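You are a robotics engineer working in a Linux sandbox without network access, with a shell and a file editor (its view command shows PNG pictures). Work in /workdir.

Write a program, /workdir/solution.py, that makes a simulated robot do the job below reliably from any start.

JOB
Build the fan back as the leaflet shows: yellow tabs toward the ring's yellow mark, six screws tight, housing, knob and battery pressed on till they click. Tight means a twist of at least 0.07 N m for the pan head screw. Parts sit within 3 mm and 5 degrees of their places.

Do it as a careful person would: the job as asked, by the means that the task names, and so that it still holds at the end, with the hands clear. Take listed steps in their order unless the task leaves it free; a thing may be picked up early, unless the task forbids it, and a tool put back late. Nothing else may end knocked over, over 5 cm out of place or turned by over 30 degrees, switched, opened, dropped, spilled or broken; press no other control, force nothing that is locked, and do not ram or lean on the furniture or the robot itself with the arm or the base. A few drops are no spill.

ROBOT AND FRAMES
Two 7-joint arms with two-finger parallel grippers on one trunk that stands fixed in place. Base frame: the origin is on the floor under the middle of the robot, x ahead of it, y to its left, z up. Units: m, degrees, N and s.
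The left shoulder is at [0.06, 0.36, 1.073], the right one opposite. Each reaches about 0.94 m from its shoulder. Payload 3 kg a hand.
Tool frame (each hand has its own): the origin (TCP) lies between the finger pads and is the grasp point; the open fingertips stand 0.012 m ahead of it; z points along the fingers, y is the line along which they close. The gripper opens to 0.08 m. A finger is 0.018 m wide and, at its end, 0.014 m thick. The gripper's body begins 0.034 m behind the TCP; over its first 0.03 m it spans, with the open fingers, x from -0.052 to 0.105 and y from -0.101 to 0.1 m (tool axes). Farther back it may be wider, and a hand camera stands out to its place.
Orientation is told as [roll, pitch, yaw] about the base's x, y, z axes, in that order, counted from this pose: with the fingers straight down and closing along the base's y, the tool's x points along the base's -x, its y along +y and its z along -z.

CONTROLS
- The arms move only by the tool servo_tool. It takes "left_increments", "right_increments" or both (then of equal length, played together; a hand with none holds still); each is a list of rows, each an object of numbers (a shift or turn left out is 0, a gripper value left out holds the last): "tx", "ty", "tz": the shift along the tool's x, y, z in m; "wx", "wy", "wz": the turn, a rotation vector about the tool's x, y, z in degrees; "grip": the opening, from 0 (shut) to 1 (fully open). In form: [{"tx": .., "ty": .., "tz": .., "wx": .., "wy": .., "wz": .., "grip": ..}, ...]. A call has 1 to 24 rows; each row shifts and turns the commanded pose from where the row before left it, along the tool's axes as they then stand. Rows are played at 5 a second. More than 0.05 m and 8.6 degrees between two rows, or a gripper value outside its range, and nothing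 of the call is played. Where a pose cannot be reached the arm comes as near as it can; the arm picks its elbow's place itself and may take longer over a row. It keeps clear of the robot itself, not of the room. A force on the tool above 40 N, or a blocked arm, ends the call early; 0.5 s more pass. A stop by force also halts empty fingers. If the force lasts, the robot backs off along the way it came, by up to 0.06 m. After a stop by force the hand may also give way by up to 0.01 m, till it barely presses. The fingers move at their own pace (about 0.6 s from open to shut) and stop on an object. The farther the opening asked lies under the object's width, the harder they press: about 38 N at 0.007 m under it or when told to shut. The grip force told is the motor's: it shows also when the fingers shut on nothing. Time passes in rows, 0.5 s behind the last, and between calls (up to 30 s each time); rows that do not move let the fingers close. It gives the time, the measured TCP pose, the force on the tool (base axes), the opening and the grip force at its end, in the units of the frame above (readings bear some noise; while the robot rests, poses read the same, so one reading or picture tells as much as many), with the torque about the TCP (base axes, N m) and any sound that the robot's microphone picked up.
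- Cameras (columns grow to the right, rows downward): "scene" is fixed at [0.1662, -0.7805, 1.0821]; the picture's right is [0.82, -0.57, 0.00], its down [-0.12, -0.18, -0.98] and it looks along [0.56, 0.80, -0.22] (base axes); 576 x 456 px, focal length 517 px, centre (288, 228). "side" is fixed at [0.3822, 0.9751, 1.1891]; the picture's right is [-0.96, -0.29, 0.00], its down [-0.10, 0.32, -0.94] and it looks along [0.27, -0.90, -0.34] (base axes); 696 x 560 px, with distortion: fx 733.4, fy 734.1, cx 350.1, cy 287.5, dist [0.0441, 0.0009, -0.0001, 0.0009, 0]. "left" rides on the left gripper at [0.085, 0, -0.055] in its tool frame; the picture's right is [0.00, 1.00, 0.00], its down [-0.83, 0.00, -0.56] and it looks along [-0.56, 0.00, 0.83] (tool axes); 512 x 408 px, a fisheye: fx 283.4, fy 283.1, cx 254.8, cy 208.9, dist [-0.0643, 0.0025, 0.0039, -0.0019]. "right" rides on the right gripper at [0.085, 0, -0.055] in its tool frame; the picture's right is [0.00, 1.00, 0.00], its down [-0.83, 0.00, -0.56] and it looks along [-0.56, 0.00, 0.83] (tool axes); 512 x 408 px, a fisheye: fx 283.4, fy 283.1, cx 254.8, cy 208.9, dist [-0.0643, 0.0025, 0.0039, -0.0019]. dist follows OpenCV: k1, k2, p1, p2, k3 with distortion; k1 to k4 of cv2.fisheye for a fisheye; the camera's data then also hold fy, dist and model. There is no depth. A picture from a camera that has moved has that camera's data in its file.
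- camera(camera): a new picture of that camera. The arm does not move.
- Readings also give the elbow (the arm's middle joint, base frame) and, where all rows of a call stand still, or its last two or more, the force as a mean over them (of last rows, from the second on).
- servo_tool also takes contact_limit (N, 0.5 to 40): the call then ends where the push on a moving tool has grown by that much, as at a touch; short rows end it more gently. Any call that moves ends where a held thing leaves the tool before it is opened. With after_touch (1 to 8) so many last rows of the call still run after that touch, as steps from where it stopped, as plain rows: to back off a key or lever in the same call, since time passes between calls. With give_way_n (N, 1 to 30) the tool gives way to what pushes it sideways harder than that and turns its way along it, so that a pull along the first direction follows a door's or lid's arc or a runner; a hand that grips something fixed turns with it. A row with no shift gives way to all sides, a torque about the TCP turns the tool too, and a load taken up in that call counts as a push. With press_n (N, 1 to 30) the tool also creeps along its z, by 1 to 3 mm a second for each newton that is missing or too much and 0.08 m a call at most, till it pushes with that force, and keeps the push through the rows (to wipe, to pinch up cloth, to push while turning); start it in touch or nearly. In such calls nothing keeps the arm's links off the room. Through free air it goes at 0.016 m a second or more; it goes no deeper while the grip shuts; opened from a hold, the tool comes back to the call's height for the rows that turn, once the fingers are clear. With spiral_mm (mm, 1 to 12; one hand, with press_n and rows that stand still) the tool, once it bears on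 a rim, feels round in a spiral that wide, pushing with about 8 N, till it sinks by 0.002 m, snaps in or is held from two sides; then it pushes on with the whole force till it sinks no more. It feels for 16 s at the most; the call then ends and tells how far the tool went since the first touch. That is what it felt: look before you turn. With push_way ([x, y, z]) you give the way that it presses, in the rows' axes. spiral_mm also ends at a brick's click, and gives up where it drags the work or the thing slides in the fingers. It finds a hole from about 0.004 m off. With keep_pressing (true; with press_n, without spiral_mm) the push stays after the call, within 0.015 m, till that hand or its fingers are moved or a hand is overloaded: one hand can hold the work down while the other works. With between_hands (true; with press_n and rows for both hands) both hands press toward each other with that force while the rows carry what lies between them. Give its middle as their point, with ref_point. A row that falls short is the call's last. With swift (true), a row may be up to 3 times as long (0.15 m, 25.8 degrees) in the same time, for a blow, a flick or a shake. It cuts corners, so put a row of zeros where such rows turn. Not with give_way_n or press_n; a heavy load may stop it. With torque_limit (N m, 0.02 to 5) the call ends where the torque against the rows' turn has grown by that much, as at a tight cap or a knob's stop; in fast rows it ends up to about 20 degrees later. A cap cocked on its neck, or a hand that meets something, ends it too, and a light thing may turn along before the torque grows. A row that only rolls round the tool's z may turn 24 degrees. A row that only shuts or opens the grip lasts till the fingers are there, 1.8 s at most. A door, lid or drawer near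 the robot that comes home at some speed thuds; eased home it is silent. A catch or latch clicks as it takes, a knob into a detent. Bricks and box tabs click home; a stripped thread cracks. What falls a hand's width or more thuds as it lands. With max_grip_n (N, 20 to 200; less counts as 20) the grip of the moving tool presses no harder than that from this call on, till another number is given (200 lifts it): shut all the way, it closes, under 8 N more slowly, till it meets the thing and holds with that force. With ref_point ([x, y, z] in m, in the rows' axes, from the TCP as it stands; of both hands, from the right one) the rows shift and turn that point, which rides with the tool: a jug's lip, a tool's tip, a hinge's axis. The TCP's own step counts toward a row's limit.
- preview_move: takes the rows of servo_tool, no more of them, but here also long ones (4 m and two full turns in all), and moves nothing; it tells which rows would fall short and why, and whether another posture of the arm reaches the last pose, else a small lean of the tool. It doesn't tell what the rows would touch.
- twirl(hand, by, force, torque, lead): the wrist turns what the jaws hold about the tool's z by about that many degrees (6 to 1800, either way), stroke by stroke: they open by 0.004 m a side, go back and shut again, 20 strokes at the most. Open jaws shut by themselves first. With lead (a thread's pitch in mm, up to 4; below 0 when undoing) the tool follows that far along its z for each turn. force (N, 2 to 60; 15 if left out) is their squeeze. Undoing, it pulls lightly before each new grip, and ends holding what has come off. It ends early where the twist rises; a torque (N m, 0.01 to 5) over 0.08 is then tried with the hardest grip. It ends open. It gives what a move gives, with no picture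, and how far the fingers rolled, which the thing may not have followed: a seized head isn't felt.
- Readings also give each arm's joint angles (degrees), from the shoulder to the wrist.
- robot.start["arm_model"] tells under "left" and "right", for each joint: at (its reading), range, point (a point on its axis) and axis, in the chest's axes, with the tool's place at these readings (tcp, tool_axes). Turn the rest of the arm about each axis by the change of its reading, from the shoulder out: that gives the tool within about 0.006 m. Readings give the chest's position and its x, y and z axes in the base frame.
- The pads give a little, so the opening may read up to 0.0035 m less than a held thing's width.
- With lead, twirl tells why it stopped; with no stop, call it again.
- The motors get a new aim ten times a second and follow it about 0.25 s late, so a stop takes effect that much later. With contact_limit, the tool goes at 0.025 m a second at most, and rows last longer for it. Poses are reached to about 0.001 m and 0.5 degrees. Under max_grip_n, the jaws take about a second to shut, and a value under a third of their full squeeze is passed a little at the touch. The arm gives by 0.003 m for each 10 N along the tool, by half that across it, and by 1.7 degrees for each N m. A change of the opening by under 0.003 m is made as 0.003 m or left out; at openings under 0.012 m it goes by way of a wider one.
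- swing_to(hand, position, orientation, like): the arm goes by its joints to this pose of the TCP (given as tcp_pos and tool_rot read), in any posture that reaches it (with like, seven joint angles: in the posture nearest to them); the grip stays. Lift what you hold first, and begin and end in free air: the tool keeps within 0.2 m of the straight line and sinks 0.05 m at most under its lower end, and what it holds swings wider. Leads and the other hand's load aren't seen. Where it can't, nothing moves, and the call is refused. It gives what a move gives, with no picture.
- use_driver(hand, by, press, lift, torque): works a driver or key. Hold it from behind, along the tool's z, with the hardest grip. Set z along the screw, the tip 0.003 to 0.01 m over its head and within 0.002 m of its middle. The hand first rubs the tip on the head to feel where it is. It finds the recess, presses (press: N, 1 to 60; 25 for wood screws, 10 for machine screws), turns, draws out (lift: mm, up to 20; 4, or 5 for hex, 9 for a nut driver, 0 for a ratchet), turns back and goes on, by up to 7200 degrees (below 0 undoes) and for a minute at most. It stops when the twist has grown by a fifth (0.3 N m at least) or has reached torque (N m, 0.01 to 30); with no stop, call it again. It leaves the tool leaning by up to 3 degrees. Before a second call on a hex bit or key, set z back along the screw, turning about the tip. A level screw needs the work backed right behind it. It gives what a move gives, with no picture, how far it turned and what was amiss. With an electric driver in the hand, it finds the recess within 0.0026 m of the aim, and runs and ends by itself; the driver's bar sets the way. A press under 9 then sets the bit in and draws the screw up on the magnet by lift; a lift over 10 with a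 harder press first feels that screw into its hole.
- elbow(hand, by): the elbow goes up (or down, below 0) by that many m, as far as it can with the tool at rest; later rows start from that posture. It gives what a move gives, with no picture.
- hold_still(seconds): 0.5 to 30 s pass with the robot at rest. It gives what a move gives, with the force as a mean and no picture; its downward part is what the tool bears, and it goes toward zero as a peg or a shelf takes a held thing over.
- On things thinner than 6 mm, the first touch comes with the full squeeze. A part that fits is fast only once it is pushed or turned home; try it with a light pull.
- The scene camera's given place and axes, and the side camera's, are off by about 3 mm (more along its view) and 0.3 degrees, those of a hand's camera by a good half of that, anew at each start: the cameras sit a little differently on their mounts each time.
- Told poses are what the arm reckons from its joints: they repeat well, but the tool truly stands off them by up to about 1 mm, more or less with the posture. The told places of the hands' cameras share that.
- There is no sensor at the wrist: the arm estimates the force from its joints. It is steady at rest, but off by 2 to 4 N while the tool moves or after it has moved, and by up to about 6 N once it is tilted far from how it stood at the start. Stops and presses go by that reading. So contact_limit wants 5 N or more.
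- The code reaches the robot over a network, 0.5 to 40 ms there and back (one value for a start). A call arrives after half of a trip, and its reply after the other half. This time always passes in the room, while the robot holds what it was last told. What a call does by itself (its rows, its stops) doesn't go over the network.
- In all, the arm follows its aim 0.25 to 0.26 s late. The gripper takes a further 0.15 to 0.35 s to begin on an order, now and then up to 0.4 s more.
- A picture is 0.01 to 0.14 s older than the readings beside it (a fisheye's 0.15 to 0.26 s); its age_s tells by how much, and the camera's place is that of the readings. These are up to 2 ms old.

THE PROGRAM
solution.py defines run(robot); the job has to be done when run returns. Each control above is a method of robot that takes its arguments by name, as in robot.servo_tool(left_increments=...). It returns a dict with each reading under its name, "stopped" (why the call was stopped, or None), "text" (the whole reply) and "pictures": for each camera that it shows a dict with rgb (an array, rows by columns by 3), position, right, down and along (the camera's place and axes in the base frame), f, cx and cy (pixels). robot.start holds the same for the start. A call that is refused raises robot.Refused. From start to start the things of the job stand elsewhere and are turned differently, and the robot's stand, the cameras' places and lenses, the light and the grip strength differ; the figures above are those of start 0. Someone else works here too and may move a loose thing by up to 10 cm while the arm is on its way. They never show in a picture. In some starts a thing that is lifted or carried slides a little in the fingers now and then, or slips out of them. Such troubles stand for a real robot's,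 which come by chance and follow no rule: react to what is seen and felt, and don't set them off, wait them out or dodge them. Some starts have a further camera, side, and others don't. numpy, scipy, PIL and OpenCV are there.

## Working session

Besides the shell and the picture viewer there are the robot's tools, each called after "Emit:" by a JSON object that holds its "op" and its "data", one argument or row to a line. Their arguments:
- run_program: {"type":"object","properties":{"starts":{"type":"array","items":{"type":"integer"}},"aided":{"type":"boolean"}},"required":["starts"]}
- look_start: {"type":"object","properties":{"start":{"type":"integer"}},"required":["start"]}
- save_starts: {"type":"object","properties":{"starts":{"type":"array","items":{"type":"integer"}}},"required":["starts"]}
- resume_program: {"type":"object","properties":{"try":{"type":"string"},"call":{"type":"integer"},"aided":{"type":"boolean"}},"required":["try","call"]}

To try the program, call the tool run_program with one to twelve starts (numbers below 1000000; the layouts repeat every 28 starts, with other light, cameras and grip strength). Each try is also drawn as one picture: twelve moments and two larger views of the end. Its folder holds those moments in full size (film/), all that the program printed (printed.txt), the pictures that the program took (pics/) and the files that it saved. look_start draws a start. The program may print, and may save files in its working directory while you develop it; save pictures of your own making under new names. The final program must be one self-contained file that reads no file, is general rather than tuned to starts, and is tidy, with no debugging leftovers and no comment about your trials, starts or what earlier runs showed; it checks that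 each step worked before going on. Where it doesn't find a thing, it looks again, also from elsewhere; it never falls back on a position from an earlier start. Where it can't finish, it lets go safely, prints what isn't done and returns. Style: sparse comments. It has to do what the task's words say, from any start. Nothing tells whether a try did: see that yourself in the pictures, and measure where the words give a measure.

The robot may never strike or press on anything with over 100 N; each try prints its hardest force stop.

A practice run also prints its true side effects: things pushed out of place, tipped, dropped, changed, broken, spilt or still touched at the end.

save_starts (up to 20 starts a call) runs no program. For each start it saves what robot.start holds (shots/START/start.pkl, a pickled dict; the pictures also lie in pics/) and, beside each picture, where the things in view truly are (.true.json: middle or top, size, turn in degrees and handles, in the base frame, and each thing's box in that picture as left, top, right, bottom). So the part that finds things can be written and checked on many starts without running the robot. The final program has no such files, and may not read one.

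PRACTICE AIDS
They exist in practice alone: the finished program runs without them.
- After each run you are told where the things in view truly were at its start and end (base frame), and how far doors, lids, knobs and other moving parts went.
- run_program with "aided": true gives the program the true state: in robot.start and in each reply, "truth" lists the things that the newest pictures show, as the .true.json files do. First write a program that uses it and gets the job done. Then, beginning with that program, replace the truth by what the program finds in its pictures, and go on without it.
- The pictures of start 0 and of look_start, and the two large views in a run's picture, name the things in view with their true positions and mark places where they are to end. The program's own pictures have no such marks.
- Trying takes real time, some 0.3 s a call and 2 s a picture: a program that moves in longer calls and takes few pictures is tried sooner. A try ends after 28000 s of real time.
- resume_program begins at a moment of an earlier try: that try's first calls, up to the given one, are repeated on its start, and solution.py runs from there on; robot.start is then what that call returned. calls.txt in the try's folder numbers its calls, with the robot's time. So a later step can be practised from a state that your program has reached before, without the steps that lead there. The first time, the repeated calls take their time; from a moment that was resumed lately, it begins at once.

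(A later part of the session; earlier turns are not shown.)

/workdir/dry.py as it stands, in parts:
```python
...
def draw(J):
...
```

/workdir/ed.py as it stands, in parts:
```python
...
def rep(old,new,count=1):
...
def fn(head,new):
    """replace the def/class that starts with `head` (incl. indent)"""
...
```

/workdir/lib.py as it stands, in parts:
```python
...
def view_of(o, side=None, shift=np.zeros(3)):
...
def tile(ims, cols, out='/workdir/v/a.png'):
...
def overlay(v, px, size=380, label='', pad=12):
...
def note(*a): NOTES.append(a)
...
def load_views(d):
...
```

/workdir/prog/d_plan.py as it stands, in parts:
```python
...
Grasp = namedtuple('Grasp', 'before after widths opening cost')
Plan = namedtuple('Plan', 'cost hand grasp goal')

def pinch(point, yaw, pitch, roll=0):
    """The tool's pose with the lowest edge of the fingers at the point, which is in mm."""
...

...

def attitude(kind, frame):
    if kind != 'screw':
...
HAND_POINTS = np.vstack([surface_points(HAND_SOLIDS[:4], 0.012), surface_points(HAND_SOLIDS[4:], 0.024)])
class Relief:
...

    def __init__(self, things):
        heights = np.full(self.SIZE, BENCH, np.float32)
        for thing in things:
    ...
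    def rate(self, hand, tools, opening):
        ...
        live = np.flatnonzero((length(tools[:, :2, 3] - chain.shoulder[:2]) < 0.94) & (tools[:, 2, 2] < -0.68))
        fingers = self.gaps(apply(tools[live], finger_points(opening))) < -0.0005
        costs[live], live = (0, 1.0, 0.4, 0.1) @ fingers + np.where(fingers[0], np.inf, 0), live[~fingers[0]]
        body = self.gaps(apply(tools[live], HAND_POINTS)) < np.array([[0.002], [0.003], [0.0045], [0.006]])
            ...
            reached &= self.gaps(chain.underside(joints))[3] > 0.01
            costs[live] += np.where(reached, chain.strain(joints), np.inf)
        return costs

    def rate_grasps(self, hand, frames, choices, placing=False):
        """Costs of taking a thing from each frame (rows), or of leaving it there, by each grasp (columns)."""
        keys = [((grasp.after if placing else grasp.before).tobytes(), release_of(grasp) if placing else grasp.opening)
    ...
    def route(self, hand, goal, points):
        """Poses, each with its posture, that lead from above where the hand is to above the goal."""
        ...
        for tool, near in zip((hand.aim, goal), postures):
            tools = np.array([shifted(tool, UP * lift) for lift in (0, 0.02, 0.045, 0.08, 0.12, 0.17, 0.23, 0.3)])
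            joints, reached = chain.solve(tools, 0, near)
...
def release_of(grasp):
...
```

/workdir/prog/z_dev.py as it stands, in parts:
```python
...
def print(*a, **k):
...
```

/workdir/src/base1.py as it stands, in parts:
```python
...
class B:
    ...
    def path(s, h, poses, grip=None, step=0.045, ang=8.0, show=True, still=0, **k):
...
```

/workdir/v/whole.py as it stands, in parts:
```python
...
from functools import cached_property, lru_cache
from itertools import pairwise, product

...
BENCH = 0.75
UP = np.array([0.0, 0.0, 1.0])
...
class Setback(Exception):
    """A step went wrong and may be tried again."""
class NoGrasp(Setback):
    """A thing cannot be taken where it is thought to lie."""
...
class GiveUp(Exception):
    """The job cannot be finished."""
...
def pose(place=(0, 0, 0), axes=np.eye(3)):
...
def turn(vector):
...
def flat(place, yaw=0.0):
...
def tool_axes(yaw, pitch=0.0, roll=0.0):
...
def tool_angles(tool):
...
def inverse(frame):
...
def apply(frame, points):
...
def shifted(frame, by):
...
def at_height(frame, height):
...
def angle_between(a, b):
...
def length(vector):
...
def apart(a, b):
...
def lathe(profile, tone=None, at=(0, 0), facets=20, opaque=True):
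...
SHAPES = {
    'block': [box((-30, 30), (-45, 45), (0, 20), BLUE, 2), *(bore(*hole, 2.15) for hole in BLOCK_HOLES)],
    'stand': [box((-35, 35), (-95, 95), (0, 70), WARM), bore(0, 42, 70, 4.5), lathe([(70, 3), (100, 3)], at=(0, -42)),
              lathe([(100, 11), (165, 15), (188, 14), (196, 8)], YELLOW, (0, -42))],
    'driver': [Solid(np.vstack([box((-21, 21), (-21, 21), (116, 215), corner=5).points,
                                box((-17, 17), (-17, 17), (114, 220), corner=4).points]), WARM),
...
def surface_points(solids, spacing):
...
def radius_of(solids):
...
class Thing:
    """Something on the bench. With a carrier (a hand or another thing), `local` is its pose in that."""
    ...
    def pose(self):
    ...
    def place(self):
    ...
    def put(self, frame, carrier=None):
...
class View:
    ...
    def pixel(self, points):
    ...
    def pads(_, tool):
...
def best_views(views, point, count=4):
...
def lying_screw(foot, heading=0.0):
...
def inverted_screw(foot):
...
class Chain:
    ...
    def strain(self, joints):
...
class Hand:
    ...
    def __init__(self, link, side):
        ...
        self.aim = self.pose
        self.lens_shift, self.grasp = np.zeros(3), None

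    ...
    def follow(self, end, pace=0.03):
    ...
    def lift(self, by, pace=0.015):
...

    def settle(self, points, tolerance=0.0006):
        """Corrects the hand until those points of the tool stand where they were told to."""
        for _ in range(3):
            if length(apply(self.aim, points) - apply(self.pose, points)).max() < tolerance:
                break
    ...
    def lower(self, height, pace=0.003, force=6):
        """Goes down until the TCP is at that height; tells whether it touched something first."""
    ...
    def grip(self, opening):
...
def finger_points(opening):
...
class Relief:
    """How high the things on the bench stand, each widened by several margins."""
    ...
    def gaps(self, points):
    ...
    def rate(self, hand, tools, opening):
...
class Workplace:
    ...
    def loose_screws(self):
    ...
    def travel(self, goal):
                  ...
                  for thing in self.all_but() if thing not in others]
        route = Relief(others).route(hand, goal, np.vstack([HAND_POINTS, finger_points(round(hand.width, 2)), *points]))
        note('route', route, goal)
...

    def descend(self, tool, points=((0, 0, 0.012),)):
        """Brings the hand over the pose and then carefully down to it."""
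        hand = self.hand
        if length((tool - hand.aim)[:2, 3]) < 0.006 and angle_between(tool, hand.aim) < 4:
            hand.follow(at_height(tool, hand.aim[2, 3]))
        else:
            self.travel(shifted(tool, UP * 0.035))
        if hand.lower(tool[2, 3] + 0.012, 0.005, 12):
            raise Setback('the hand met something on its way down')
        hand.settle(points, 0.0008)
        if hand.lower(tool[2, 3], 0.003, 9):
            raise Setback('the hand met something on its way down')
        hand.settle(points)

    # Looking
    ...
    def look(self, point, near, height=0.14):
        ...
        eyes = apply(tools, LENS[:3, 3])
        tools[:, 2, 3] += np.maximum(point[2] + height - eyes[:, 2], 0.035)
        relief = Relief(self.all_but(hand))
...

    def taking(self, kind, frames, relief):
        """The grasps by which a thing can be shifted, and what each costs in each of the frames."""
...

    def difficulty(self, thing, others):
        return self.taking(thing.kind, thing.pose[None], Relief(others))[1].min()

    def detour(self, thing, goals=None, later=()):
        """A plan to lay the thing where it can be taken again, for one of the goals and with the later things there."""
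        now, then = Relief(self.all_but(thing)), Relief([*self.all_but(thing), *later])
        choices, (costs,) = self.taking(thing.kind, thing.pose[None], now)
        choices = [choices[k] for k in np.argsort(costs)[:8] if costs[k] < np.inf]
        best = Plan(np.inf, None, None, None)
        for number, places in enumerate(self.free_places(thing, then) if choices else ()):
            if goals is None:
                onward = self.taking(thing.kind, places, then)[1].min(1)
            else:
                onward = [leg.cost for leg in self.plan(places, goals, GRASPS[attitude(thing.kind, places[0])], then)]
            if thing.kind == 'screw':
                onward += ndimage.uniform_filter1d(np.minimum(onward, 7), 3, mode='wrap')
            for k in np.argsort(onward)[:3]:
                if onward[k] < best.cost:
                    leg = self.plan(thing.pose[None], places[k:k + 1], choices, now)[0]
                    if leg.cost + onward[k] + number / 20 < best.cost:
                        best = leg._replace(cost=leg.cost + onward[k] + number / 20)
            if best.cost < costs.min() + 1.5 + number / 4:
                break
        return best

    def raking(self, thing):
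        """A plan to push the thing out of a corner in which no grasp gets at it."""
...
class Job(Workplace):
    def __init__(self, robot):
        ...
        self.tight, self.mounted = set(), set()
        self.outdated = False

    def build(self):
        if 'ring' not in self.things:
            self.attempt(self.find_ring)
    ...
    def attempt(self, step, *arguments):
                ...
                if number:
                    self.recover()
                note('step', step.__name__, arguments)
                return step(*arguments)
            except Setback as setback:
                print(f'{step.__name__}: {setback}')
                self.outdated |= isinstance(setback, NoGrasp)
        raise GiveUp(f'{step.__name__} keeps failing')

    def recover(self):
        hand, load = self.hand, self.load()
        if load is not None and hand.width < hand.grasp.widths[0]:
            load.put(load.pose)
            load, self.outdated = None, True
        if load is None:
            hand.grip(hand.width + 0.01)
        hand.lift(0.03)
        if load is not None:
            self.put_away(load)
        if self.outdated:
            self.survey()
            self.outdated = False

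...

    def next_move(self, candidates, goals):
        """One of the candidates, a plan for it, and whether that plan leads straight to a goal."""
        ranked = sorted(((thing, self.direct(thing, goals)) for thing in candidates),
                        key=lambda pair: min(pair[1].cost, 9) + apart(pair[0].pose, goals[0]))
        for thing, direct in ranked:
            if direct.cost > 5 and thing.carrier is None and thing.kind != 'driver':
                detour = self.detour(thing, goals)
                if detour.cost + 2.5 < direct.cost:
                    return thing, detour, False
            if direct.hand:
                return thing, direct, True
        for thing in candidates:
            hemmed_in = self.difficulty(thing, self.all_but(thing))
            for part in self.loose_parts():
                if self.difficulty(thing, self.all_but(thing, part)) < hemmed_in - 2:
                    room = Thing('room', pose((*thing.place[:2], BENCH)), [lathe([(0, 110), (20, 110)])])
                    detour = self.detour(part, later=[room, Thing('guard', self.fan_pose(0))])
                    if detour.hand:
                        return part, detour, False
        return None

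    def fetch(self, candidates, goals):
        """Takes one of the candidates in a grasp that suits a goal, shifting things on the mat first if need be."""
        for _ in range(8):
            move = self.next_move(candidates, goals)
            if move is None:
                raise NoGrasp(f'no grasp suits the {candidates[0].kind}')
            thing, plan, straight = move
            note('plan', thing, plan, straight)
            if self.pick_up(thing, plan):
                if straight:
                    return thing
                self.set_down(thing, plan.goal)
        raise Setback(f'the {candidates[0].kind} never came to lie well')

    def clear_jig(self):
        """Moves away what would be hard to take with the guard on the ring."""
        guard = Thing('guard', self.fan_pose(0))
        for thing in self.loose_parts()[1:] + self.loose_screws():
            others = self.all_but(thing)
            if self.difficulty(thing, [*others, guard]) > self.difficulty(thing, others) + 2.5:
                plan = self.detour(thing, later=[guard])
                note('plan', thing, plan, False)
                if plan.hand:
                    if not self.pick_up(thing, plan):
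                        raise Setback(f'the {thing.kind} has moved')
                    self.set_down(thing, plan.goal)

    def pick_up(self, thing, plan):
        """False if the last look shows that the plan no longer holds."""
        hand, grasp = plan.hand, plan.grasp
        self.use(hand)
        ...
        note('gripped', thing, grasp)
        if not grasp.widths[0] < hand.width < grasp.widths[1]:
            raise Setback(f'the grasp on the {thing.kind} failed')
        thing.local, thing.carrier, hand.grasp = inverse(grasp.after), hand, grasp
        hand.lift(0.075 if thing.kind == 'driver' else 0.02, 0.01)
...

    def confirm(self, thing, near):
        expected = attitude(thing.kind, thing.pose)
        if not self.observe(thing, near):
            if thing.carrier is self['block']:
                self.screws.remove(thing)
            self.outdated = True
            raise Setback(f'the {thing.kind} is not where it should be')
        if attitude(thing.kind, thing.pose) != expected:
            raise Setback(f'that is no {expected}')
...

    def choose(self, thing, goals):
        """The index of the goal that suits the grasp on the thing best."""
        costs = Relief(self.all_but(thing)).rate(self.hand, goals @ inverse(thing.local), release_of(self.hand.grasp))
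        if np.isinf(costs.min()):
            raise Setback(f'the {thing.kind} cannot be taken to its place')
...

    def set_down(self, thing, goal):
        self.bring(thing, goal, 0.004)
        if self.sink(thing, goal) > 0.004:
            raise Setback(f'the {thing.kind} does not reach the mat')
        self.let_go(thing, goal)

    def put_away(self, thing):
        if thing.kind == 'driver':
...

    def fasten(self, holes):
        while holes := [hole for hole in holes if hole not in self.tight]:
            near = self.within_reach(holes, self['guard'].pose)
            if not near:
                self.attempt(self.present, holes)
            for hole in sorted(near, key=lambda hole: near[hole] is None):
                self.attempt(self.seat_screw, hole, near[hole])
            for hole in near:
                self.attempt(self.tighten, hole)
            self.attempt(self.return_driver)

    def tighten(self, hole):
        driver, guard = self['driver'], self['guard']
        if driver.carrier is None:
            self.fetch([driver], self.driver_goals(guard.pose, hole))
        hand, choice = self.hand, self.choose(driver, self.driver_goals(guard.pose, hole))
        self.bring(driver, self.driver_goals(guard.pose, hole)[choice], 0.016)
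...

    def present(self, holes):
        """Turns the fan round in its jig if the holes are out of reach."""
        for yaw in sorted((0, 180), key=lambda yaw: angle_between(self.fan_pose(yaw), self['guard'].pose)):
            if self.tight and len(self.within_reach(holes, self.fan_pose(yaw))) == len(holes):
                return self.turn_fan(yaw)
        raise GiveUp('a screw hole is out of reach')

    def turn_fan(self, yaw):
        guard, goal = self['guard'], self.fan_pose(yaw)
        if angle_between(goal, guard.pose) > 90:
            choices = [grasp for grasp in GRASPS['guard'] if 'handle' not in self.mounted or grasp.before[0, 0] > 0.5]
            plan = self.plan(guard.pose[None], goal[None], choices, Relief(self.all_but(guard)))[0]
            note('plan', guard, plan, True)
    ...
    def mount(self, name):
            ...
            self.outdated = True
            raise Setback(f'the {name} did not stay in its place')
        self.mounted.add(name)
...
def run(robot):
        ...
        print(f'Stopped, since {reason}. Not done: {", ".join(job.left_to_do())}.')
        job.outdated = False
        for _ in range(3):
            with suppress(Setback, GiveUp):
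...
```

```bash
cd /workdir && export OMP_NUM_THREADS=1 OPENBLAS_NUM_THREADS=1 && for s in 2 3 11 13 14 21; do echo "== $s"; ./lg 032_start$s | awk '/plan/{p=$0} /gripped/{ if (p ~ /detour/) print p " -> " $0}' | sed 's/plan //; s/ screw//; s/ 751.8//; s/detour//; s/[0-9]* gripped//' | cut -c1-120; done; echo; grep -h -A2 "brought" runs/032_start{2,11,13}/log.txt | grep -E "w (11|22|2[0-9]|3[0-9]|43|44|5[0-9]|6[0-9])\." | sed 's/\.0//g; s/, / /g; s/  */ /g' | cut -d' ' -f3- | grep -v sunk | cut -c1-100
```

```text
== 2
109 lying [641.5 -159.9] left 2.5  [0 0 -86] ->  w 7.5 z .2 err [1.6 -.6 .3] tilt 79
155 lying [618 -214.3] left 2.9  [0 -12 -35] ->  w 7.8 z -.8 err [-.1 -2 1.3] tilt 81
207 lying [782 -52] left 8.4  [0 15 165] ->  w 7.8 z -.5 err [6.4 -.9 1] tilt 79
256 lying [658.3 -332.8] right 6.4  [0 -24 33] ->  w 2.3 z 2.6 err [-7.2 -4.5 .8] tilt 113
275 lying [667.2 -337.9] right 3.3  [0 -24 39] ->  w 7.8 z 0 err [-.7 1 -.6] tilt 80
== 3
153 lying [612.3 -328.3] right 2.1  [0 15 -121] ->  w 7.8 z .7 err [-1.8 .8 -.2] tilt 80
212 lying [713.8 -299.4] right 7  [0 0 -47] ->  w 2.5 z 6.9 err [-3.3 15 -6.4] tilt 84
232 lying [612.9 -404.6] right 1.6  [0 0 28] ->  w 7.8 z .4 err [-1.1 -.2 .1] tilt 79
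282 lying [762.9 -460.8] right 3.7  [0 -12 -14] ->  w 7.8 z .9 err [-.9 0 -.4] tilt 80
342 battery [657.5 -270.1 750] right .5  [0 0 -176] ->  w 65 z 0 err [-.8 .4 0] 
358 lying [711.9 -291.4] right 3.9  [0 0 40] ->  w 7.8 z .8 err [5.9 4.4 -1.3] tilt 80
== 11
78 lying [558 -92.1] right .4  [0 -12 -173] ->  w 7.9 z -.1 err [1 .4 .6] tilt 79
125 lying [654.2 -159.6] right .8  [0 -12 -7] ->  w 7.9 z -.3 err [-1.1 .9 .7] tilt 79
175 lying [550 -133.9] right .5  [0 0 21] ->  w 7.9 z 0 err [-1.2 .4 .5] tilt 79
222 lying [607.5 -183.3] right 1.6  [0 15 72] ->  w 7.9 z -.3 err [-1.9 1.2 .8] tilt 78
271 lying [765.5 -20.8] left 8.4  [0 0 -93] ->  w 17.2 z .1 err [.7 -4.2 -.6] tilt 79
== 13
140 lying [805.1 -91.9] right 2.6  [0 0 -53] ->  w 16.4 z .1 err [-1.8 4.6 .4] tilt 79
211 lying [813.1 -133.8] right 2.1  [0 15 146] ->  w 7.9 z -.1 err [-.3 -2 .6] tilt 79
261 lying [639.3 -120.8] right 1.1  [0 0 62] ->  w 7.9 z -.1 err [-1.1 -.7 .6] tilt 79
== 14
118 lying [594.9 -128.5] right 2.9  [0 0 86] ->  w 16.9 z -.2 err [1.3 4 -.3] tilt 79
163 lying [479.9 -258.6] right 2.1  [0 15 47] ->  w 16.4 z -.3 err [3.7 2.4 .8] tilt 82
214 lying [678.7 -138.3] right 4  [0 15 122] ->  w 7.8 z 3.3 err [-3.8 -1.5 -2.8] tilt 72
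265 lying [375.6 -125.1] right 1.9  [0 0 -171] ->  w 7.8 z -.2 err [-.8 1.4 .7] tilt 80
314 lying [485.1 -327.6] right 3.5  [0 0 122] ->  w 8.1 z -.1 err [-.7 .4 .6] tilt 79
339 lying [440.9 -169.8] right 3.3  [0 0 30] ->  w 7.8 z -.2 err [.4 .7 .7] tilt 82
== 21
47 lying [499 -162.8] right .1  [0 0 -156] ->  w 8.1 z -.1 err [-1.2 -.6 .6] tilt 79
95 lying [477.2 -121.8] right .3  [0 0 8] ->  w 8.1 z -.2 err [-1.7 0 .7] tilt 79
146 lying [670.5 -175.8] right 4.4  [0 15 -173] ->  w 2.3 z -.2 err [-9 -1.1 .7] tilt 80
166 lying [669.1 -168.6] right 3.5  [0 15 -170] ->  w 7.8 z -.3 err [-.6 .3 .8] tilt 81
218 lying [440.8 -237.7] right .9  [0 15 63] ->  w 7.8 z -.3 err [1.1 -.5 .8] tilt 80
266 inverted [454.8 -62.9 768] right 1.9  [0 0 60] ->  w 7.8 z -.1 err [-7 -11.3 .7] tilt 180
313 handle [685.8 -123.9 750] left .8  [14 12 -172] ->  w 12 z .2 err [-1.1 -2.5 -.2] yaw -.4 tilt 1
337 lying [764.9 -148.7] right 9.1  [0 30 102] ->  w 8.1 z .1 err [-2.1 -.3 .4] tilt 79

brought [0.3 0.5 11.5] F [1 -1 -4] w 43.8 err [1 -0.3 -0.5] yaw -0.2 tilt 0 [-0. 0. 1.]
brought [-0.1 0.3 12.2] F [-2 -1 2] w 11.9 err [1.4 0.2 -0.2] yaw -0.5 tilt 1 [ 0. 0. -1.]
brought [0.4 0.2 19] F [-1 -1 1] w 55.4 err [-0.7 -0 0] yaw -0.1 tilt 0 [ 0. -0. 90.]
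felt [3.1 -0.5 1.2] F [4 11 5] w 55.4 err [-0.4 -0.3 -0.2] yaw -0.7 tilt 0 
brought [0.3 0.3 12.3] F [1 -0 -0] w 22.9 err [-0.5 0.1 -0.3] yaw 0 tilt 0 [-0. -0. 90.]
brought [0.2 -0.1 11.6] F [-2 0 0] w 51 err [-0.3 0 -0.1] yaw 0.1 tilt 0 [ 0. 0. 91.]
brought [-0.1 0.1 12.3] F [-2 1 -3] w 43.9 err [0.7 0.3 0.7] yaw -0.3 tilt 0 [ 0. -0. 1.]
brought [0.2 0.3 22] F [-1 0 -6] w 43.9 err [-1.4 0.2 -0] yaw -0.3 tilt 0 [ -0. 0. -180.]
brought [-0.1 -0.1 12.2] F [-0 -1 -1] w 11.9 err [-1 0.2 0.8] yaw 0.3 tilt 2 [ 0. -12. 180.]
brought [0 -0.2 22.2] F [1 0 -6] w 35.6 err [-0.3 0.6 -0.2] yaw -0.2 tilt 1 [ 0. 10. 90.]
brought [0 0 19.1] F [-2 -1 -0] w 64.4 err [0 1.1 -0.1] yaw 0.1 tilt 1 [0. 0. 1.]
brought [-0.3 -0 12.5] F [-0 -0 0] w 23.1 err [-1.2 1.5 0.5] yaw 0 tilt 0 [-0. 0. 91.]
brought [-0.6 0.1 12.1] F [-2 -0 -2] w 51.2 err [-0.8 -0.3 0.4] yaw 0.3 tilt 0 [ 0. 0. 91.]
brought [-0.5 -0.3 12.1] F [-0 -1 -5] w 43.7 err [-0.3 -0.2 -0.1] yaw 0.5 tilt 0 [ 0. -0. -1.]
brought [0.3 -0.8 22.3] F [1 -1 -7] w 43.7 err [-0.4 -0.4 0.7] yaw 0.1 tilt 0 [ 0. 0. 180.]
brought [-0 -0.3 11.8] F [-1 -0 0] w 11.9 err [-3.2 -0.3 0.2] yaw 0.1 tilt 0 [ -0. 22. 180.]
brought [0.2 0.2 21.9] F [-1 -2 -6] w 35.8 err [-0.3 -0.2 0.1] yaw -0.2 tilt 0 [-0. 10. 90.]
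brought [0.2 0.3 18.8] F [0 0 -2] w 64.3 err [-0.1 0.2 -0.8] yaw 0.4 tilt 0 [ 0. -12. -0.]
brought [-0.4 -0.1 11.5] F [1 -2 -1] w 22.1 err [0.4 0.2 0.5] yaw 0 tilt 0 [ 0. -20. 75.]
brought [0.1 0.3 11.5] F [0 0 -0] w 50.9 err [-0.1 -1 -0] yaw 0.2 tilt 0 [ 0. -10. 90.]
```

```bash
cd /workdir && export OMP_NUM_THREADS=1 OPENBLAS_NUM_THREADS=1 && cat > t19.py <<'EOF'
from dry import *
def one(n):
    J=world(n); C=J['jig'].place; R=Relief(J.all_but(*J.loose_parts(),*J.screws)); rng=np.random.default_rng(0)
    xs=np.arange(30,215,10); ys=np.arange(-80,-400,-10); out=np.zeros((len(xs),len(ys)),int)
    def tools(N,rmax,opening):
        A=np.array([turn(UP*rng.uniform(0,360))@turn((rng.uniform(-rmax,rmax),0,0))@tool_axes(0,rng.uniform(-30,45)) for _ in range(N)])
        tips=finger_points(opening)@np.swapaxes(A,1,2); low=tips[...,2].min(1); w=(tips[...,2]<low[:,None]+.006)[...,None]
        c=(tips*w).sum(1)/w.sum(1); T=np.tile(np.eye(4),(N,1,1)); T[:,:3,:3]=A; T[:,:2,3]=-c[:,:2]; T[:,2,3]=-low; return T
    G=tools(500,6,.016); P=tools(900,28,0)
    for i,x in enumerate(xs):
        for j,y in enumerate(ys):
            p=C+(x/1e3,y/1e3,0)
            if R.gaps((p+UP*.001)[None])[0]<0: out[i,j]=3; continue
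            for k,(T,o) in enumerate(((G,.016),(P,0))):
                if any(np.isfinite(R.rate(h,shifted(T,p),o)).any() for h in list(J.hands.values())[::-1]): out[i,j]=2-k; break
    M=np.array(list(' +.#'))[out]
    for t in J.loose_screws()+J.loose_parts():
        c=(apply(t.pose,(0,0,.011))-C)*1000; i,j=round((c[0]-30)/10),round((-80-c[1])/10)
        if 0<=i<len(xs) and 0<=j<len(ys): M[i,j]=t.kind[0].upper() if t.kind!='handle' else 'h'
    return [('%d %s'%(n,C[:2].round(2))).ljust(len(ys))]+[''.join(r) for r in M[::-1]]
from multiprocessing import Pool
L=Pool(2).map(one,[int(a) for a in sys.argv[1:]])
for i in range(0,len(L),4): print('\n'.join('|'.join(r) for r in zip(*L[i:i+4])))
EOF
time python t19.py 9 12 19 20 8 24 27 4
```

```text
9 [ 0.7 -0. ]                   |12 [0.76 0.05]                  |19 [0.7 0.1]                    |20 [ 0.65 -0.05]                
     + .....+                   |                                |#####################           |    +..+++                      
   .........h                   |                                |#####################           |.............++                 
 ++S.........++                 |                                |#####################           |............+ +                 
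 ..............+++              |                                |       +.                       |...............+ S              
++.....S........+.              |                                |     ++...+++                   |................                
       ...........  ############|                    ############|       ...S+.+.     ############|       ...........  ############
####### ..........  ############|########      +     ############|####### +........   ############|########...S......  ############
######## .........  ############|######## +++...S +  ############|######## .........  ############|######## .........  ############
######## .........  ############|######## +.+......  ############|######## +........  ############|######## .........  ############
######## .........+ ############|########  ........  ############|######## +S.......  ############|######## .........  ############
######## ..S....... ############|######## +........  ############|######## +........  ############|######## .........  ############
######## ......S..  ############|########  ........  ############|######## .........  ############|######## .........+ ############
######## .......... ############|######## +......... ############|######## .....h.... ############|######## .......... ############
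######## ...........            |######## ...........            |######## ...........            |######## .......h...            
######## ..............+  +++...|######## ..............+     ...|######## S.............+     ...|######## .............+      ...
######## .......................|######## .......................|######## ..........S............|######## .......................
######## .......................|######## .......................|######## .......................|######## .......................
######## .......................|######## .....................S.|######## .......................|######## .......................
######## .......................|######## .......................|######## .......................|######## .......................
8 [0.46 0.05]                   |24 [ 0.66 -0.05]                |27 [0.76 0.05]                  |4 [0.81 0.1 ]                   
...............           +++...|............+++..               |########################        |                                
.................+       +++++..|...................             |########################        |                                
................+S++      +  +..|....................+           |########################        |                                
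................+++++      ++ . |...................+            |#####                           |                                
.................++             |...................             |                                |                                
       ...........+ ############|       ...........  ############| #####              ############|                    ############
####### ..........  ############|####### .......h..  ############|#######             ############|#######             ############
######## .........  ############|######## .........  ############|######## +++...+ +  ############|########            ############
######## .........  ############|######## .........  ############|######## +.+..K...  ############|########            ############
######## .........+ ############|######## .........  ############|######## +........  ############|########            ############
######## .........+ ############|######## .........  ############|######## +........  ############|########      +++   ############
######## .........+ ############|######## .........  ############|########  ........  ############|########     +++..  ############
######## .......... ############|######## .......... ############|######## +S........ ############|########  +++h....  ############
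######## ...h.......            |######## ...........            |######## +..........            |########  ++.......             
######## ..............+     ...|######## .............+      ...|######## ..............+     ...|########  +............+     ...
######## .......................|######## ..............S........|######## .......................|########  +.....................
######## .......................|######## .......................|######## ......................S|########  ......................
######## .......................|######## .......................|######## .......................|######## +......................
######## .......................|######## .......................|######## .......................|######## +......................
real	2m36.442s
user	4m50.084s
sys	0m5.441s
```

```bash
cd /workdir && cp -r prog /tmp/prog_032 && mkdir -p keep && cp -r prog keep/prog_032 && cat > /tmp/e.py <<'EOF'
import sys,re; sys.path.insert(0,'/workdir')
from ed import *
s=open('prog/d_plan.py').read()
a=s.index('def pinch('); b=s.index('def attitude(')
s=s[:a]+'''def pinch(point, yaw, pitch):
    """The tool's pose over the point, which is in mm, with the lowest edge of the fingers at its height."""
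    lean = np.radians(abs(pitch))
    return pose((point + UP * (12.5 * np.cos(lean) + 9 * np.sin(lean))) / 1000, tool_axes(yaw, pitch))


def grasps(point, yaws, pitches, width, opening, cost=0.0, lean=25):
    widths = width / 1000 - 0.0035, width / 1000 + 0.002
    return [Grasp(tool, tool, widths, opening / 1000, cost + (pitch / lean) ** 2)
            for yaw, pitch in product(yaws, pitches) for tool in [pinch(point, yaw, pitch)]]


def head_grasps():
    """Grasps on a standing screw, as deep as the rim of its hole allows."""
    for aside, pitch in product((-4.5, 0, 4.5), (-30, -22, -15, -9, 0, 9, 15, 22, 30)):
        sine = np.sin(np.radians(pitch))
        height = max(11, 9.9 + 9 * abs(sine) + aside * sine)
        tool = pose(UP * height / 1000, tool_axes(0, pitch)) @ pose((-aside / 1000, 0, -0.0125))
        for yaw in range(0, 360, 15) if height < 13.5 else ():
            yield Grasp(flat((0, 0, 0), yaw) @ tool, tool, (0.005, 0.01), 0.02,
                        abs(aside) / 20 + (pitch / 24) ** 2 + (height - 11) / 8)


GRASPS = {
    'guard': grasps((0, 0, 60), (0, 180), (-20, -10, 0, 10, 20), 36, 60, lean=15)
    + grasps((0, 0, 60), (90, 270), (-20, -10, 0, 10, 20), 44, 66, lean=15),
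    'handle': [grasp for y in (0, -20, 20) for grasp in grasps(
        (-11, y, 31), (90, 270), (-32, -22, -12, 0, 12, 22, 32, 42), 12, 32, abs(y) / 20)],
    'housing': grasps((-8, 0, 7), (0, 180), (-30, -20, -10, 0, 10, 20, 30), 55, 74, lean=12)
    + grasps((21, 0, 25), (90, 270), (-24, -12, 0, 12, 24), 64.3, 72, 0.8, 12),
    'knob': [grasp._replace(before=flat((0, 0, 0), yaw) @ grasp.before) for yaw in range(0, 360, 15)
             for grasp in grasps((0, 0, 3), (0,), (-30, -20, -10, 0, 10, 20, 30, 40), 23, 40, lean=12)],
    'battery': grasps((0, 0, 20), (0, 180), (-30, -20, -10, 0, 10, 20, 30, 40), 50.5, 70, lean=12)
    + grasps((0, 0, 20), (90, 270), (-30, -20, -10, 0, 10, 20, 30, 40), 64.5, 80, 0.5, 12),
    'driver': grasps((0, 0, 181), (0, 180), (-30,), 42, 76, -1.4),
    'standing screw': list(head_grasps()),
    'lying screw': [Grasp(*[inverse(lying_screw(0)) @ pinch((-5.7, 0, 0), 180, 45)] * 2, (0.0065, 0.0095), 0.02, 0)],
    'inverted screw': [],
}

# Where a thing at rest may be held to shift it: between two points (mm), with the hand's yaw, by how much
# the hand may be askew and rolled, and the width between the pads.
HOLDS = {
    'guard': [((0, 0, 66), (0, 0, 70), 0, 8, 0, 36), ((0, 0, 66), (0, 0, 70), 90, 8, 0, 44)],
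    'handle': [((-11, -26, 39), (-11, 26, 39), 90, 28, 28, 12)],
    'housing': [((-30, 0, 17), (30, 0, 17), 0, 10, 8, 55), ((21, -15, 30), (21, 15, 30), 90, 0, 0, 64)],
    'knob': [((0, 0, 9), (0, 0, 14), 0, 90, 12, 23)],
    'battery': [((-20, 0, 36), (20, 0, 36), 0, 14, 10, 51), ((0, -14, 36), (0, 14, 36), 90, 8, 8, 65)],
    'lying screw': [((-2.5, 0, 4.4), (-2.5, 0, 4.4), 0, 90, 7, 7)],
    'inverted screw': [((0, 0, 4), (0, 0, 4), 0, 90, 7, 7)],
}


def rough_grasp(kind, body, hold, dice):
    """A grasp drawn with the dice (-1 to 1), or None if it would not hold. The pads square the thing up."""
    first, last, yaw, askew, roll, width = hold
    point = (np.add(first, last) + np.subtract(last, first) * dice[0]) / 2000
    yaw, askew, roll, pitch = yaw + 180 * (dice[1] > 0), askew * dice[2], roll * dice[3], 8 + 36 * dice[4]
    pad = pose((0.008 * dice[5], 0, -0.0075 + 0.003 * dice[6]))
    tool = pose(point, turn(UP * (yaw + askew)) @ turn((roll, 0, 0)) @ tool_axes(0, pitch)) @ pad
    passed = apply(inverse(tool), body)
    across = passed[(np.abs(passed[:, 0]) < 0.014) & (passed[:, 2] < 0.014), 1]
    opening = min(round(np.ptp(across) * 250 + 2.6 + 1.4 * dice[7]) / 250, 0.08)
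    play = (opening - np.ptp(across)) / 2 - 0.0016
    tool = tool @ pose((0, (across.min() + across.max()) / 2 + play * dice[8], 0))
    lowest = apply(tool, finger_points(opening))[:, 2].min() - 0.0005
    tool = shifted(tool, -UP * (lowest if 'screw' in kind else min(lowest - 0.002, 0)))
    x, _, z = apply(inverse(tool), point) * 1000
    margins = np.array([8 - abs(x), 11 - z, play * (1 - abs(dice[8])) * 1000])
    if margins.min() < 0 or pitch > 38 and 'screw' not in kind:
        return None
    cost = 2 * np.exp(-margins).sum() + (pitch / 50) ** 2 + (roll / 20) ** 2 + dice[0] ** 2 * length(np.subtract(last, first)) / 50
    cost += {'knob': 0, 'inverted screw': 0, 'lying screw': 2.5}.get(kind, 10) * (askew / 90) ** 2
    widths = width / 1000 - 0.004, width / 1000 + 0.012
    if kind == 'lying screw':
        rest, after = lying_screw(0), pinch((-2, 0, 0), yaw, pitch)
    elif kind == 'inverted screw':
        rest, after = inverted_screw(0), pinch((-4, 0, 0), *((0, 45) if pitch < 10 else (180, -24)))
    else:
        after = pose(point, turn(UP * yaw) @ turn((roll * (kind == 'handle'), 0, 0)) @ tool_axes(0, pitch))
        return Grasp(tool, after @ pose((-x / 1000, 0, -z / 1000)), widths, opening, cost)
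    return Grasp(inverse(rest) @ tool, inverse(lying_screw(0)) @ after, widths, opening, cost)


@lru_cache
def rough_grasps(kind, count):
    """Grasps that only serve to lay a thing down elsewhere, the safest first."""
    rest = {'lying screw': lying_screw(0), 'inverted screw': inverted_screw(0)}.get(kind, np.eye(4))
    solids = {'guard': SHAPES['guard'][2:3]}.get(kind) or SHAPES[kind.split()[-1]]
    body = apply(rest, surface_points(solids, radius_of(solids) / 8 + 0.001))
    body = np.vstack([body - UP * drop for drop in (0, 0.005, 0.01)])
    throws = np.random.default_rng(0).uniform(-1, 1, (count, 9))
    found = [rough_grasp(kind, body, hold, dice) for hold, dice in zip(cycle(HOLDS[kind]), throws)]
    return sorted(filter(None, found), key=lambda grasp: grasp.cost)


'''+s[b:]
open('prog/d_plan.py','w').write(s)
rep('from itertools import pairwise, product','from itertools import cycle, pairwise, product')
rep('''    def __init__(self, things):
        heights = np.full(self.SIZE, BENCH, np.float32)''','''    def __init__(self, things, floor=BENCH):
        heights = np.full(self.SIZE, floor, np.float32)''')
rep('''        fingers = self.gaps(apply(tools[live], finger_points(opening))) < -0.0005
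''','''        live = live[self.gaps(apply(tools[live], HAND_POINTS[::11]))[0] > 0.002]
        fingers = self.gaps(apply(tools[live], finger_points(opening))) < -0.0005
''')
rep('''            costs[live] += np.where(reached, chain.strain(joints), np.inf)
        return costs
''','''            costs[live] += np.where(reached, chain.strain(joints), np.inf)
        for miss in hand.misses:
            costs += 2 * ((apart(tools, miss) < 0.015) & (angle_between(tools, miss) < 20))
        return costs + 12 * np.maximum(np.abs(tools[:, 1, 3] - chain.shoulder[1]) - 0.6, 0)
''')
rep("self.lens_shift, self.grasp = np.zeros(3), None","self.lens_shift, self.grasp, self.misses = np.zeros(3), None, []")
rep("route = Relief(others).route(hand, goal, np.vstack([HAND_POINTS, finger_points(round(hand.width, 2)), *points]))",
    "points = np.vstack([HAND_POINTS, finger_points(round(hand.width, 2)), *points])\n        route = Relief(others, BENCH + 0.037).route(hand, goal, points)")
rep("for lift in (0, 0.02, 0.045, 0.08, 0.12, 0.17, 0.23, 0.3)","for lift in (0, 0.015, 0.032, 0.055, 0.085, 0.12, 0.17, 0.23, 0.3)")
fn('    def descend(','''
    def descend(self, tool, points=((0, 0, 0.012),)):
        """Brings the hand over the pose and then carefully down to it."""
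        hand = self.hand
        if length((tool - hand.aim)[:2, 3]) < 0.006 and angle_between(tool, hand.aim) < 4:
            hand.follow(at_height(tool, hand.aim[2, 3]))
        else:
            self.travel(shifted(tool, UP * 0.05))
        for gap, pace, force in ((0.012, 0.005, 11), (0, 0.003, 9)):
            if hand.lower(tool[2, 3] + gap, pace, force):
                hand.misses.append(tool)
                raise Setback('the hand met something on its way down')
            hand.settle(points)
''')
rep("def settle(self, points, tolerance=0.0006):","def settle(self, points):")
rep(".max() < tolerance:",".max() < 0.0007:")
rep("np.maximum(point[2] + height - eyes[:, 2], 0.035)","np.maximum(point[2] + height - eyes[:, 2], 0.035 if load else 0.05)")
fn('    def taking(','''
    def takings(self, thing, others):
        """The best few ways to take the thing in order to shift it, with only the others about."""
        kind, relief = attitude(thing.kind, thing.pose), Relief(others)
        for count, enough in ((700, 2.5), (12000, np.inf)):
            choices = GRASPS[kind] + rough_grasps(kind, count)
            plans = [Plan(cost + grasp.cost, hand, grasp, None) for hand in self.hands.values()
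                     for cost, grasp in zip(relief.rate_grasps(hand, thing.pose[None], choices)[0], choices)]
            plans.sort(key=lambda plan: plan.cost)
            if plans[0].cost < enough:
                break
        return plans[:8]
''')
fn('    def difficulty(','''
    def blockers(self, thing):
        """The loose things that are in the way of a much easier grasp on the thing."""
        loose = [other for other in self.loose_parts() + self.loose_screws() if other is not thing]
        hemmed_in = self.takings(thing, self.all_but(thing))[0]
        freed = self.takings(thing, self.all_but(thing, *loose))[0] if hemmed_in.cost > 3.5 else hemmed_in
        if freed.cost + 2 >= hemmed_in.cost:
            return []
        costs = [Relief(others).rate(freed.hand, thing.pose[None] @ freed.grasp.before, freed.grasp.opening)[0]
                 for others in [[]] + [[other] for other in loose]]
        return [other for other, cost in zip(loose, costs[1:]) if cost > costs[0] + 1]
''')
fn('    def detour(','''
    def detour(self, thing, goals=None, later=()):
        """A plan to lay the thing where it can be taken again, for one of the goals and with the later things there."""
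        now, then = Relief(self.all_but(thing)), Relief([*self.all_but(thing), *later])
        takings = [plan for plan in self.takings(thing, self.all_but(thing)) if plan.cost < np.inf]
        best = Plan(np.inf, None, None, None)
        for number, places in enumerate(self.free_places(thing, then) if takings else ()):
            choices = GRASPS[attitude(thing.kind, places[0])]
            onward = [leg.cost for leg in self.plan(places, places if goals is None else goals, choices, then)]
            if thing.kind == 'screw':
                onward += ndimage.uniform_filter1d(np.minimum(onward, 7), 3, mode='wrap')
            for k in np.argsort(onward)[:3]:
                if onward[k] < best.cost:
                    leg = self.plan(thing.pose[None], places[k:k + 1], [plan.grasp for plan in takings], now)[0]
                    if leg.cost + onward[k] + number / 20 < best.cost:
                        best = leg._replace(cost=leg.cost + onward[k] + number / 20)
            if best.cost < takings[0].cost + 1.5 + number / 4:
                break
        return best
''')
fn('    def raking(','')
fn('    def next_move(','''
    def next_move(self, candidates, goals):
        """A thing to move, a plan for it, and whether that plan takes one of the candidates to a goal."""
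        ranked = sorted(((thing, self.direct(thing, goals)) for thing in candidates),
                        key=lambda pair: min(pair[1].cost, 9) + apart(pair[0].pose, goals[0]))
        for thing, direct in ranked:
            if direct.cost > 5 and thing.carrier is None and thing.kind != 'driver':
                other, detour = self.shifting(thing, goals)
                if detour.cost + 2.5 < direct.cost:
                    return other, detour, False
            if direct.hand:
                return thing, direct, True
        raise NoGrasp(f'no grasp suits the {candidates[0].kind}')

    def shifting(self, thing, goals, later=()):
        """The thing, or first one that is in its way, and a plan to lay that down elsewhere."""
        room = Thing('room', pose((*thing.place[:2], BENCH)), [lathe([(0, 120), (20, 120)])])
        for other in self.blockers(thing):
            detour = self.detour(other, later=[room, Thing('guard', self.fan_pose(0))])
            if detour.hand:
                return other, detour
        return thing, self.detour(thing, goals, later)
''')
fn('    def fetch(','''
    def fetch(self, candidates, goals):
        """Takes one of the candidates in a grasp that suits a goal, shifting things on the mat first if need be."""
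        for _ in range(12):
            thing, plan, straight = self.next_move(candidates, goals)
            note('plan', thing, plan, straight)
            if self.pick_up(thing, plan):
                if straight:
                    return thing
                self.set_down(thing, plan.goal)
        raise Setback(f'the {candidates[0].kind} never came to lie well')
''')
fn('    def clear_jig(','''
    def clear_jig(self):
        """Moves away what would be hard to take with the guard on the ring."""
        guard = Thing('guard', self.fan_pose(0))
        for thing in self.loose_parts()[1:] + self.loose_screws():
            for _ in range(8):
                later = self.takings(thing, [*self.all_but(thing), guard])[0].cost
                if later < 2.5 or later <= self.takings(thing, self.all_but(thing))[0].cost + 1.5:
                    break
                other, plan = self.shifting(thing, None, [guard])
                note('plan', other, plan, False)
                if plan.hand is None:
                    break
                if self.pick_up(other, plan):
                    self.set_down(other, plan.goal)
''')
fn('    def confirm(','''
    def confirm(self, thing, near):
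        carrier = thing.carrier
        if not self.observe(thing, near) or thing.carrier is not carrier:
            if thing.carrier is self['block']:
                self.screws.remove(thing)
            raise Setback(f'the {thing.kind} is not where it should be')
''')
rep('''        if not grasp.widths[0] < hand.width < grasp.widths[1]:
''','''        if not grasp.widths[0] < hand.width < grasp.widths[1]:
            hand.misses.append(tool)
''')
fn('    def set_down(','''
    def set_down(self, thing, goal):
        self.bring(thing, goal, 0.008)
        if self.sink(thing, goal, -0.0008 if thing.kind == 'screw' else 0.006) > 0.006:
            raise Setback(f'the {thing.kind} does not reach the mat')
        self.let_go(thing, goal)
''')
rep('''                self.outdated |= isinstance(setback, NoGrasp)
''','')
rep('''        self.outdated = False

    def build''','''
    def build''')
rep('''                    self.recover()
                note(''','''                    self.recover()
                    self.survey()
                note(''')
fn('    def recover(','''
    def recover(self):
        """Gets the hand clear and empty."""
        hand, load = self.hand, self.load()
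        if load is not None and hand.width < hand.grasp.widths[0]:
            load.put(load.pose)
            load = None
        if load is None:
            hand.grip(hand.width + 0.01)
        hand.lift(0.03)
        if load is not None:
            self.put_away(load)
''')
rep('''            self.outdated = True
            raise Setback(f'the {name} did''','''            raise Setback(f'the {name} did''')
rep('''        job.outdated = False
''','')
fn('    def fasten(','''
    def fasten(self, holes):
        while holes := [hole for hole in holes if hole not in self.tight]:
            near = self.attempt(self.present, holes)
            for hole in sorted(near, key=lambda hole: near[hole] is None):
                self.attempt(self.seat_screw, hole, near[hole])
            for hole in near:
                self.attempt(self.tighten, hole)
            self.attempt(self.return_driver)
''')
fn('    def present(','''
    def present(self, holes):
        """Turns the fan round in its jig if that brings more of the holes within reach; tells which are."""
        yaws = sorted((0, 180), key=lambda yaw: angle_between(self.fan_pose(yaw), self['guard'].pose))
        near = self.within_reach(holes, self['guard'].pose)
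        if self.tight and len(near) < len(holes) and len(self.within_reach(holes, self.fan_pose(yaws[1]))) > len(near):
            self.turn_fan(yaws[1])
            near = self.within_reach(holes, self['guard'].pose)
        if not near:
            raise GiveUp('a screw hole is out of reach')
        return near
''')
rep('''        if driver.carrier is None:
            self.fetch([driver], self.driver_goals(guard.pose, hole))
''','''        if driver.carrier is not None and self.placing_costs(driver, self.driver_goals(guard.pose, hole)).min() > 4:
            self.return_driver()
        if driver.carrier is None:
            self.fetch([driver], self.driver_goals(guard.pose, hole))
''')
rep('''    def choose(self, thing, goals):
        """The index of the goal that suits the grasp on the thing best."""
        costs = Relief(self.all_but(thing)).rate(self.hand, goals @ inverse(thing.local), release_of(self.hand.grasp))
''','''    def placing_costs(self, thing, goals):
        return Relief(self.all_but(thing)).rate(self.hand, goals @ inverse(thing.local), release_of(self.hand.grasp))

    def choose(self, thing, goals):
        """The index of the goal that suits the grasp on the thing best."""
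        costs = self.placing_costs(thing, goals)
''')
EOF
python /tmp/e.py && export OMP_NUM_THREADS=1 OPENBLAS_NUM_THREADS=1 && cat > t15.py <<'EOF'
from dry import *
def one(n):
    J=world(n); C=J['jig'].place; o=[]
    for t in J.loose_screws()+J.loose_parts():
        t0=time.time(); d=J.takings(t,J.all_but(t))[0].cost
        if d>5:
            P=J.takings(t,J.all_but(t,*J.loose_parts(),*J.screws)); p=P[0]
            o.append('%d %s %s d %.1f alone %s own %.1f %s %s %.0fs'%(n,t.kind,((t.place-C)[:2]*1000).round(),d,np.round([q.cost for q in P[::3]],1),p.grasp.cost,p.hand.side[0],tool_angles(t.pose@p.grasp.before).round(),time.time()-t0))
    return '\n'.join(o)
from multiprocessing import Pool
for k in HOLDS:
    t=time.time(); g=rough_grasps(k,12000); print(k,len(g),np.round([g[i].cost for i in (0,50,500,-1)],2),'%.0fs'%(time.time()-t))
for r in Pool(2).imap(one,[int(a) for a in sys.argv[1:]] or range(28)):
    if r: print(r,flush=True)
EOF
time python t15.py
```

```text
guard 11020 [0.03 0.1  0.25 4.87] 3s
handle 11036 [0.18 0.43 0.93 7.34] 4s
housing 5628 [0.07 0.26 0.67 5.28] 2s
knob 8849 [0.05 0.14 0.37 5.41] 3s
battery 11022 [0.07 0.21 0.45 5.28] 3s
lying screw 4239 [0.26 0.58 1.38 7.61] 2s
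inverted screw 3635 [0.19 0.49 1.02 5.73] 3s
6 knob [  78. -347.] d inf alone [inf inf inf] own 6.2 l [  0. -30.  -3.] 1s
8 screw [ 176. -259.] d 5.3 alone [5.3 inf inf] own 2.0 l [-6. -0.  2.] 1s
9 screw [ 177. -108.] d 5.1 alone [2.9 4.4 4.9] own 1.8 r [ -1.  35. 176.] 1s
12 screw [ 144. -218.] d 7.2 alone [7.2 inf inf] own 4.5 r [ -1.  44. 143.] 2s
16 handle [ 225. -211.] d inf alone [inf inf inf] own 1.6 l [  0. -32. 173.] 9s
19 screw [ 158. -174.] d inf alone [5.2 5.8 6.7] own 2.5 r [ -0.  37. 155.] 1s
20 screw [ 167. -245.] d inf alone [inf inf inf] own 0.0 l [  0.  45. -10.] 1s
21 screw [ 158. -246.] d 6.7 alone [3.1 3.8 4.3] own 2.2 r [-1. 31. 99.] 3s
real	2m6.644s
user	3m41.980s
sys	0m2.276s
```

```bash
cd /workdir && export OMP_NUM_THREADS=1 OPENBLAS_NUM_THREADS=1 && cat > t20.py <<'EOF'
from dry import *
ims=[]
for n in (6,16,20):
    J=world(n); ims.append(cv2.resize(draw(J),None,fx=.8,fy=.8))
for n in (6,16,20):
    J=world(n); V=[view_of(v) for v in load_views(run_of(n))[:15]]; p=J['jig'].place+{6:(.078,-.347,0),16:(.225,-.211,0),20:(.167,-.245,0)}[n]
    v=best_views(V,p)[0]; px=v.pixel(p+np.array([(x,y,0) for x in(-.09,0,.09) for y in(-.09,0,.09)])); ims.append(overlay(v,px,344))
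tile(ims,3)
EOF
python t20.py
```

```text
(no output)
```

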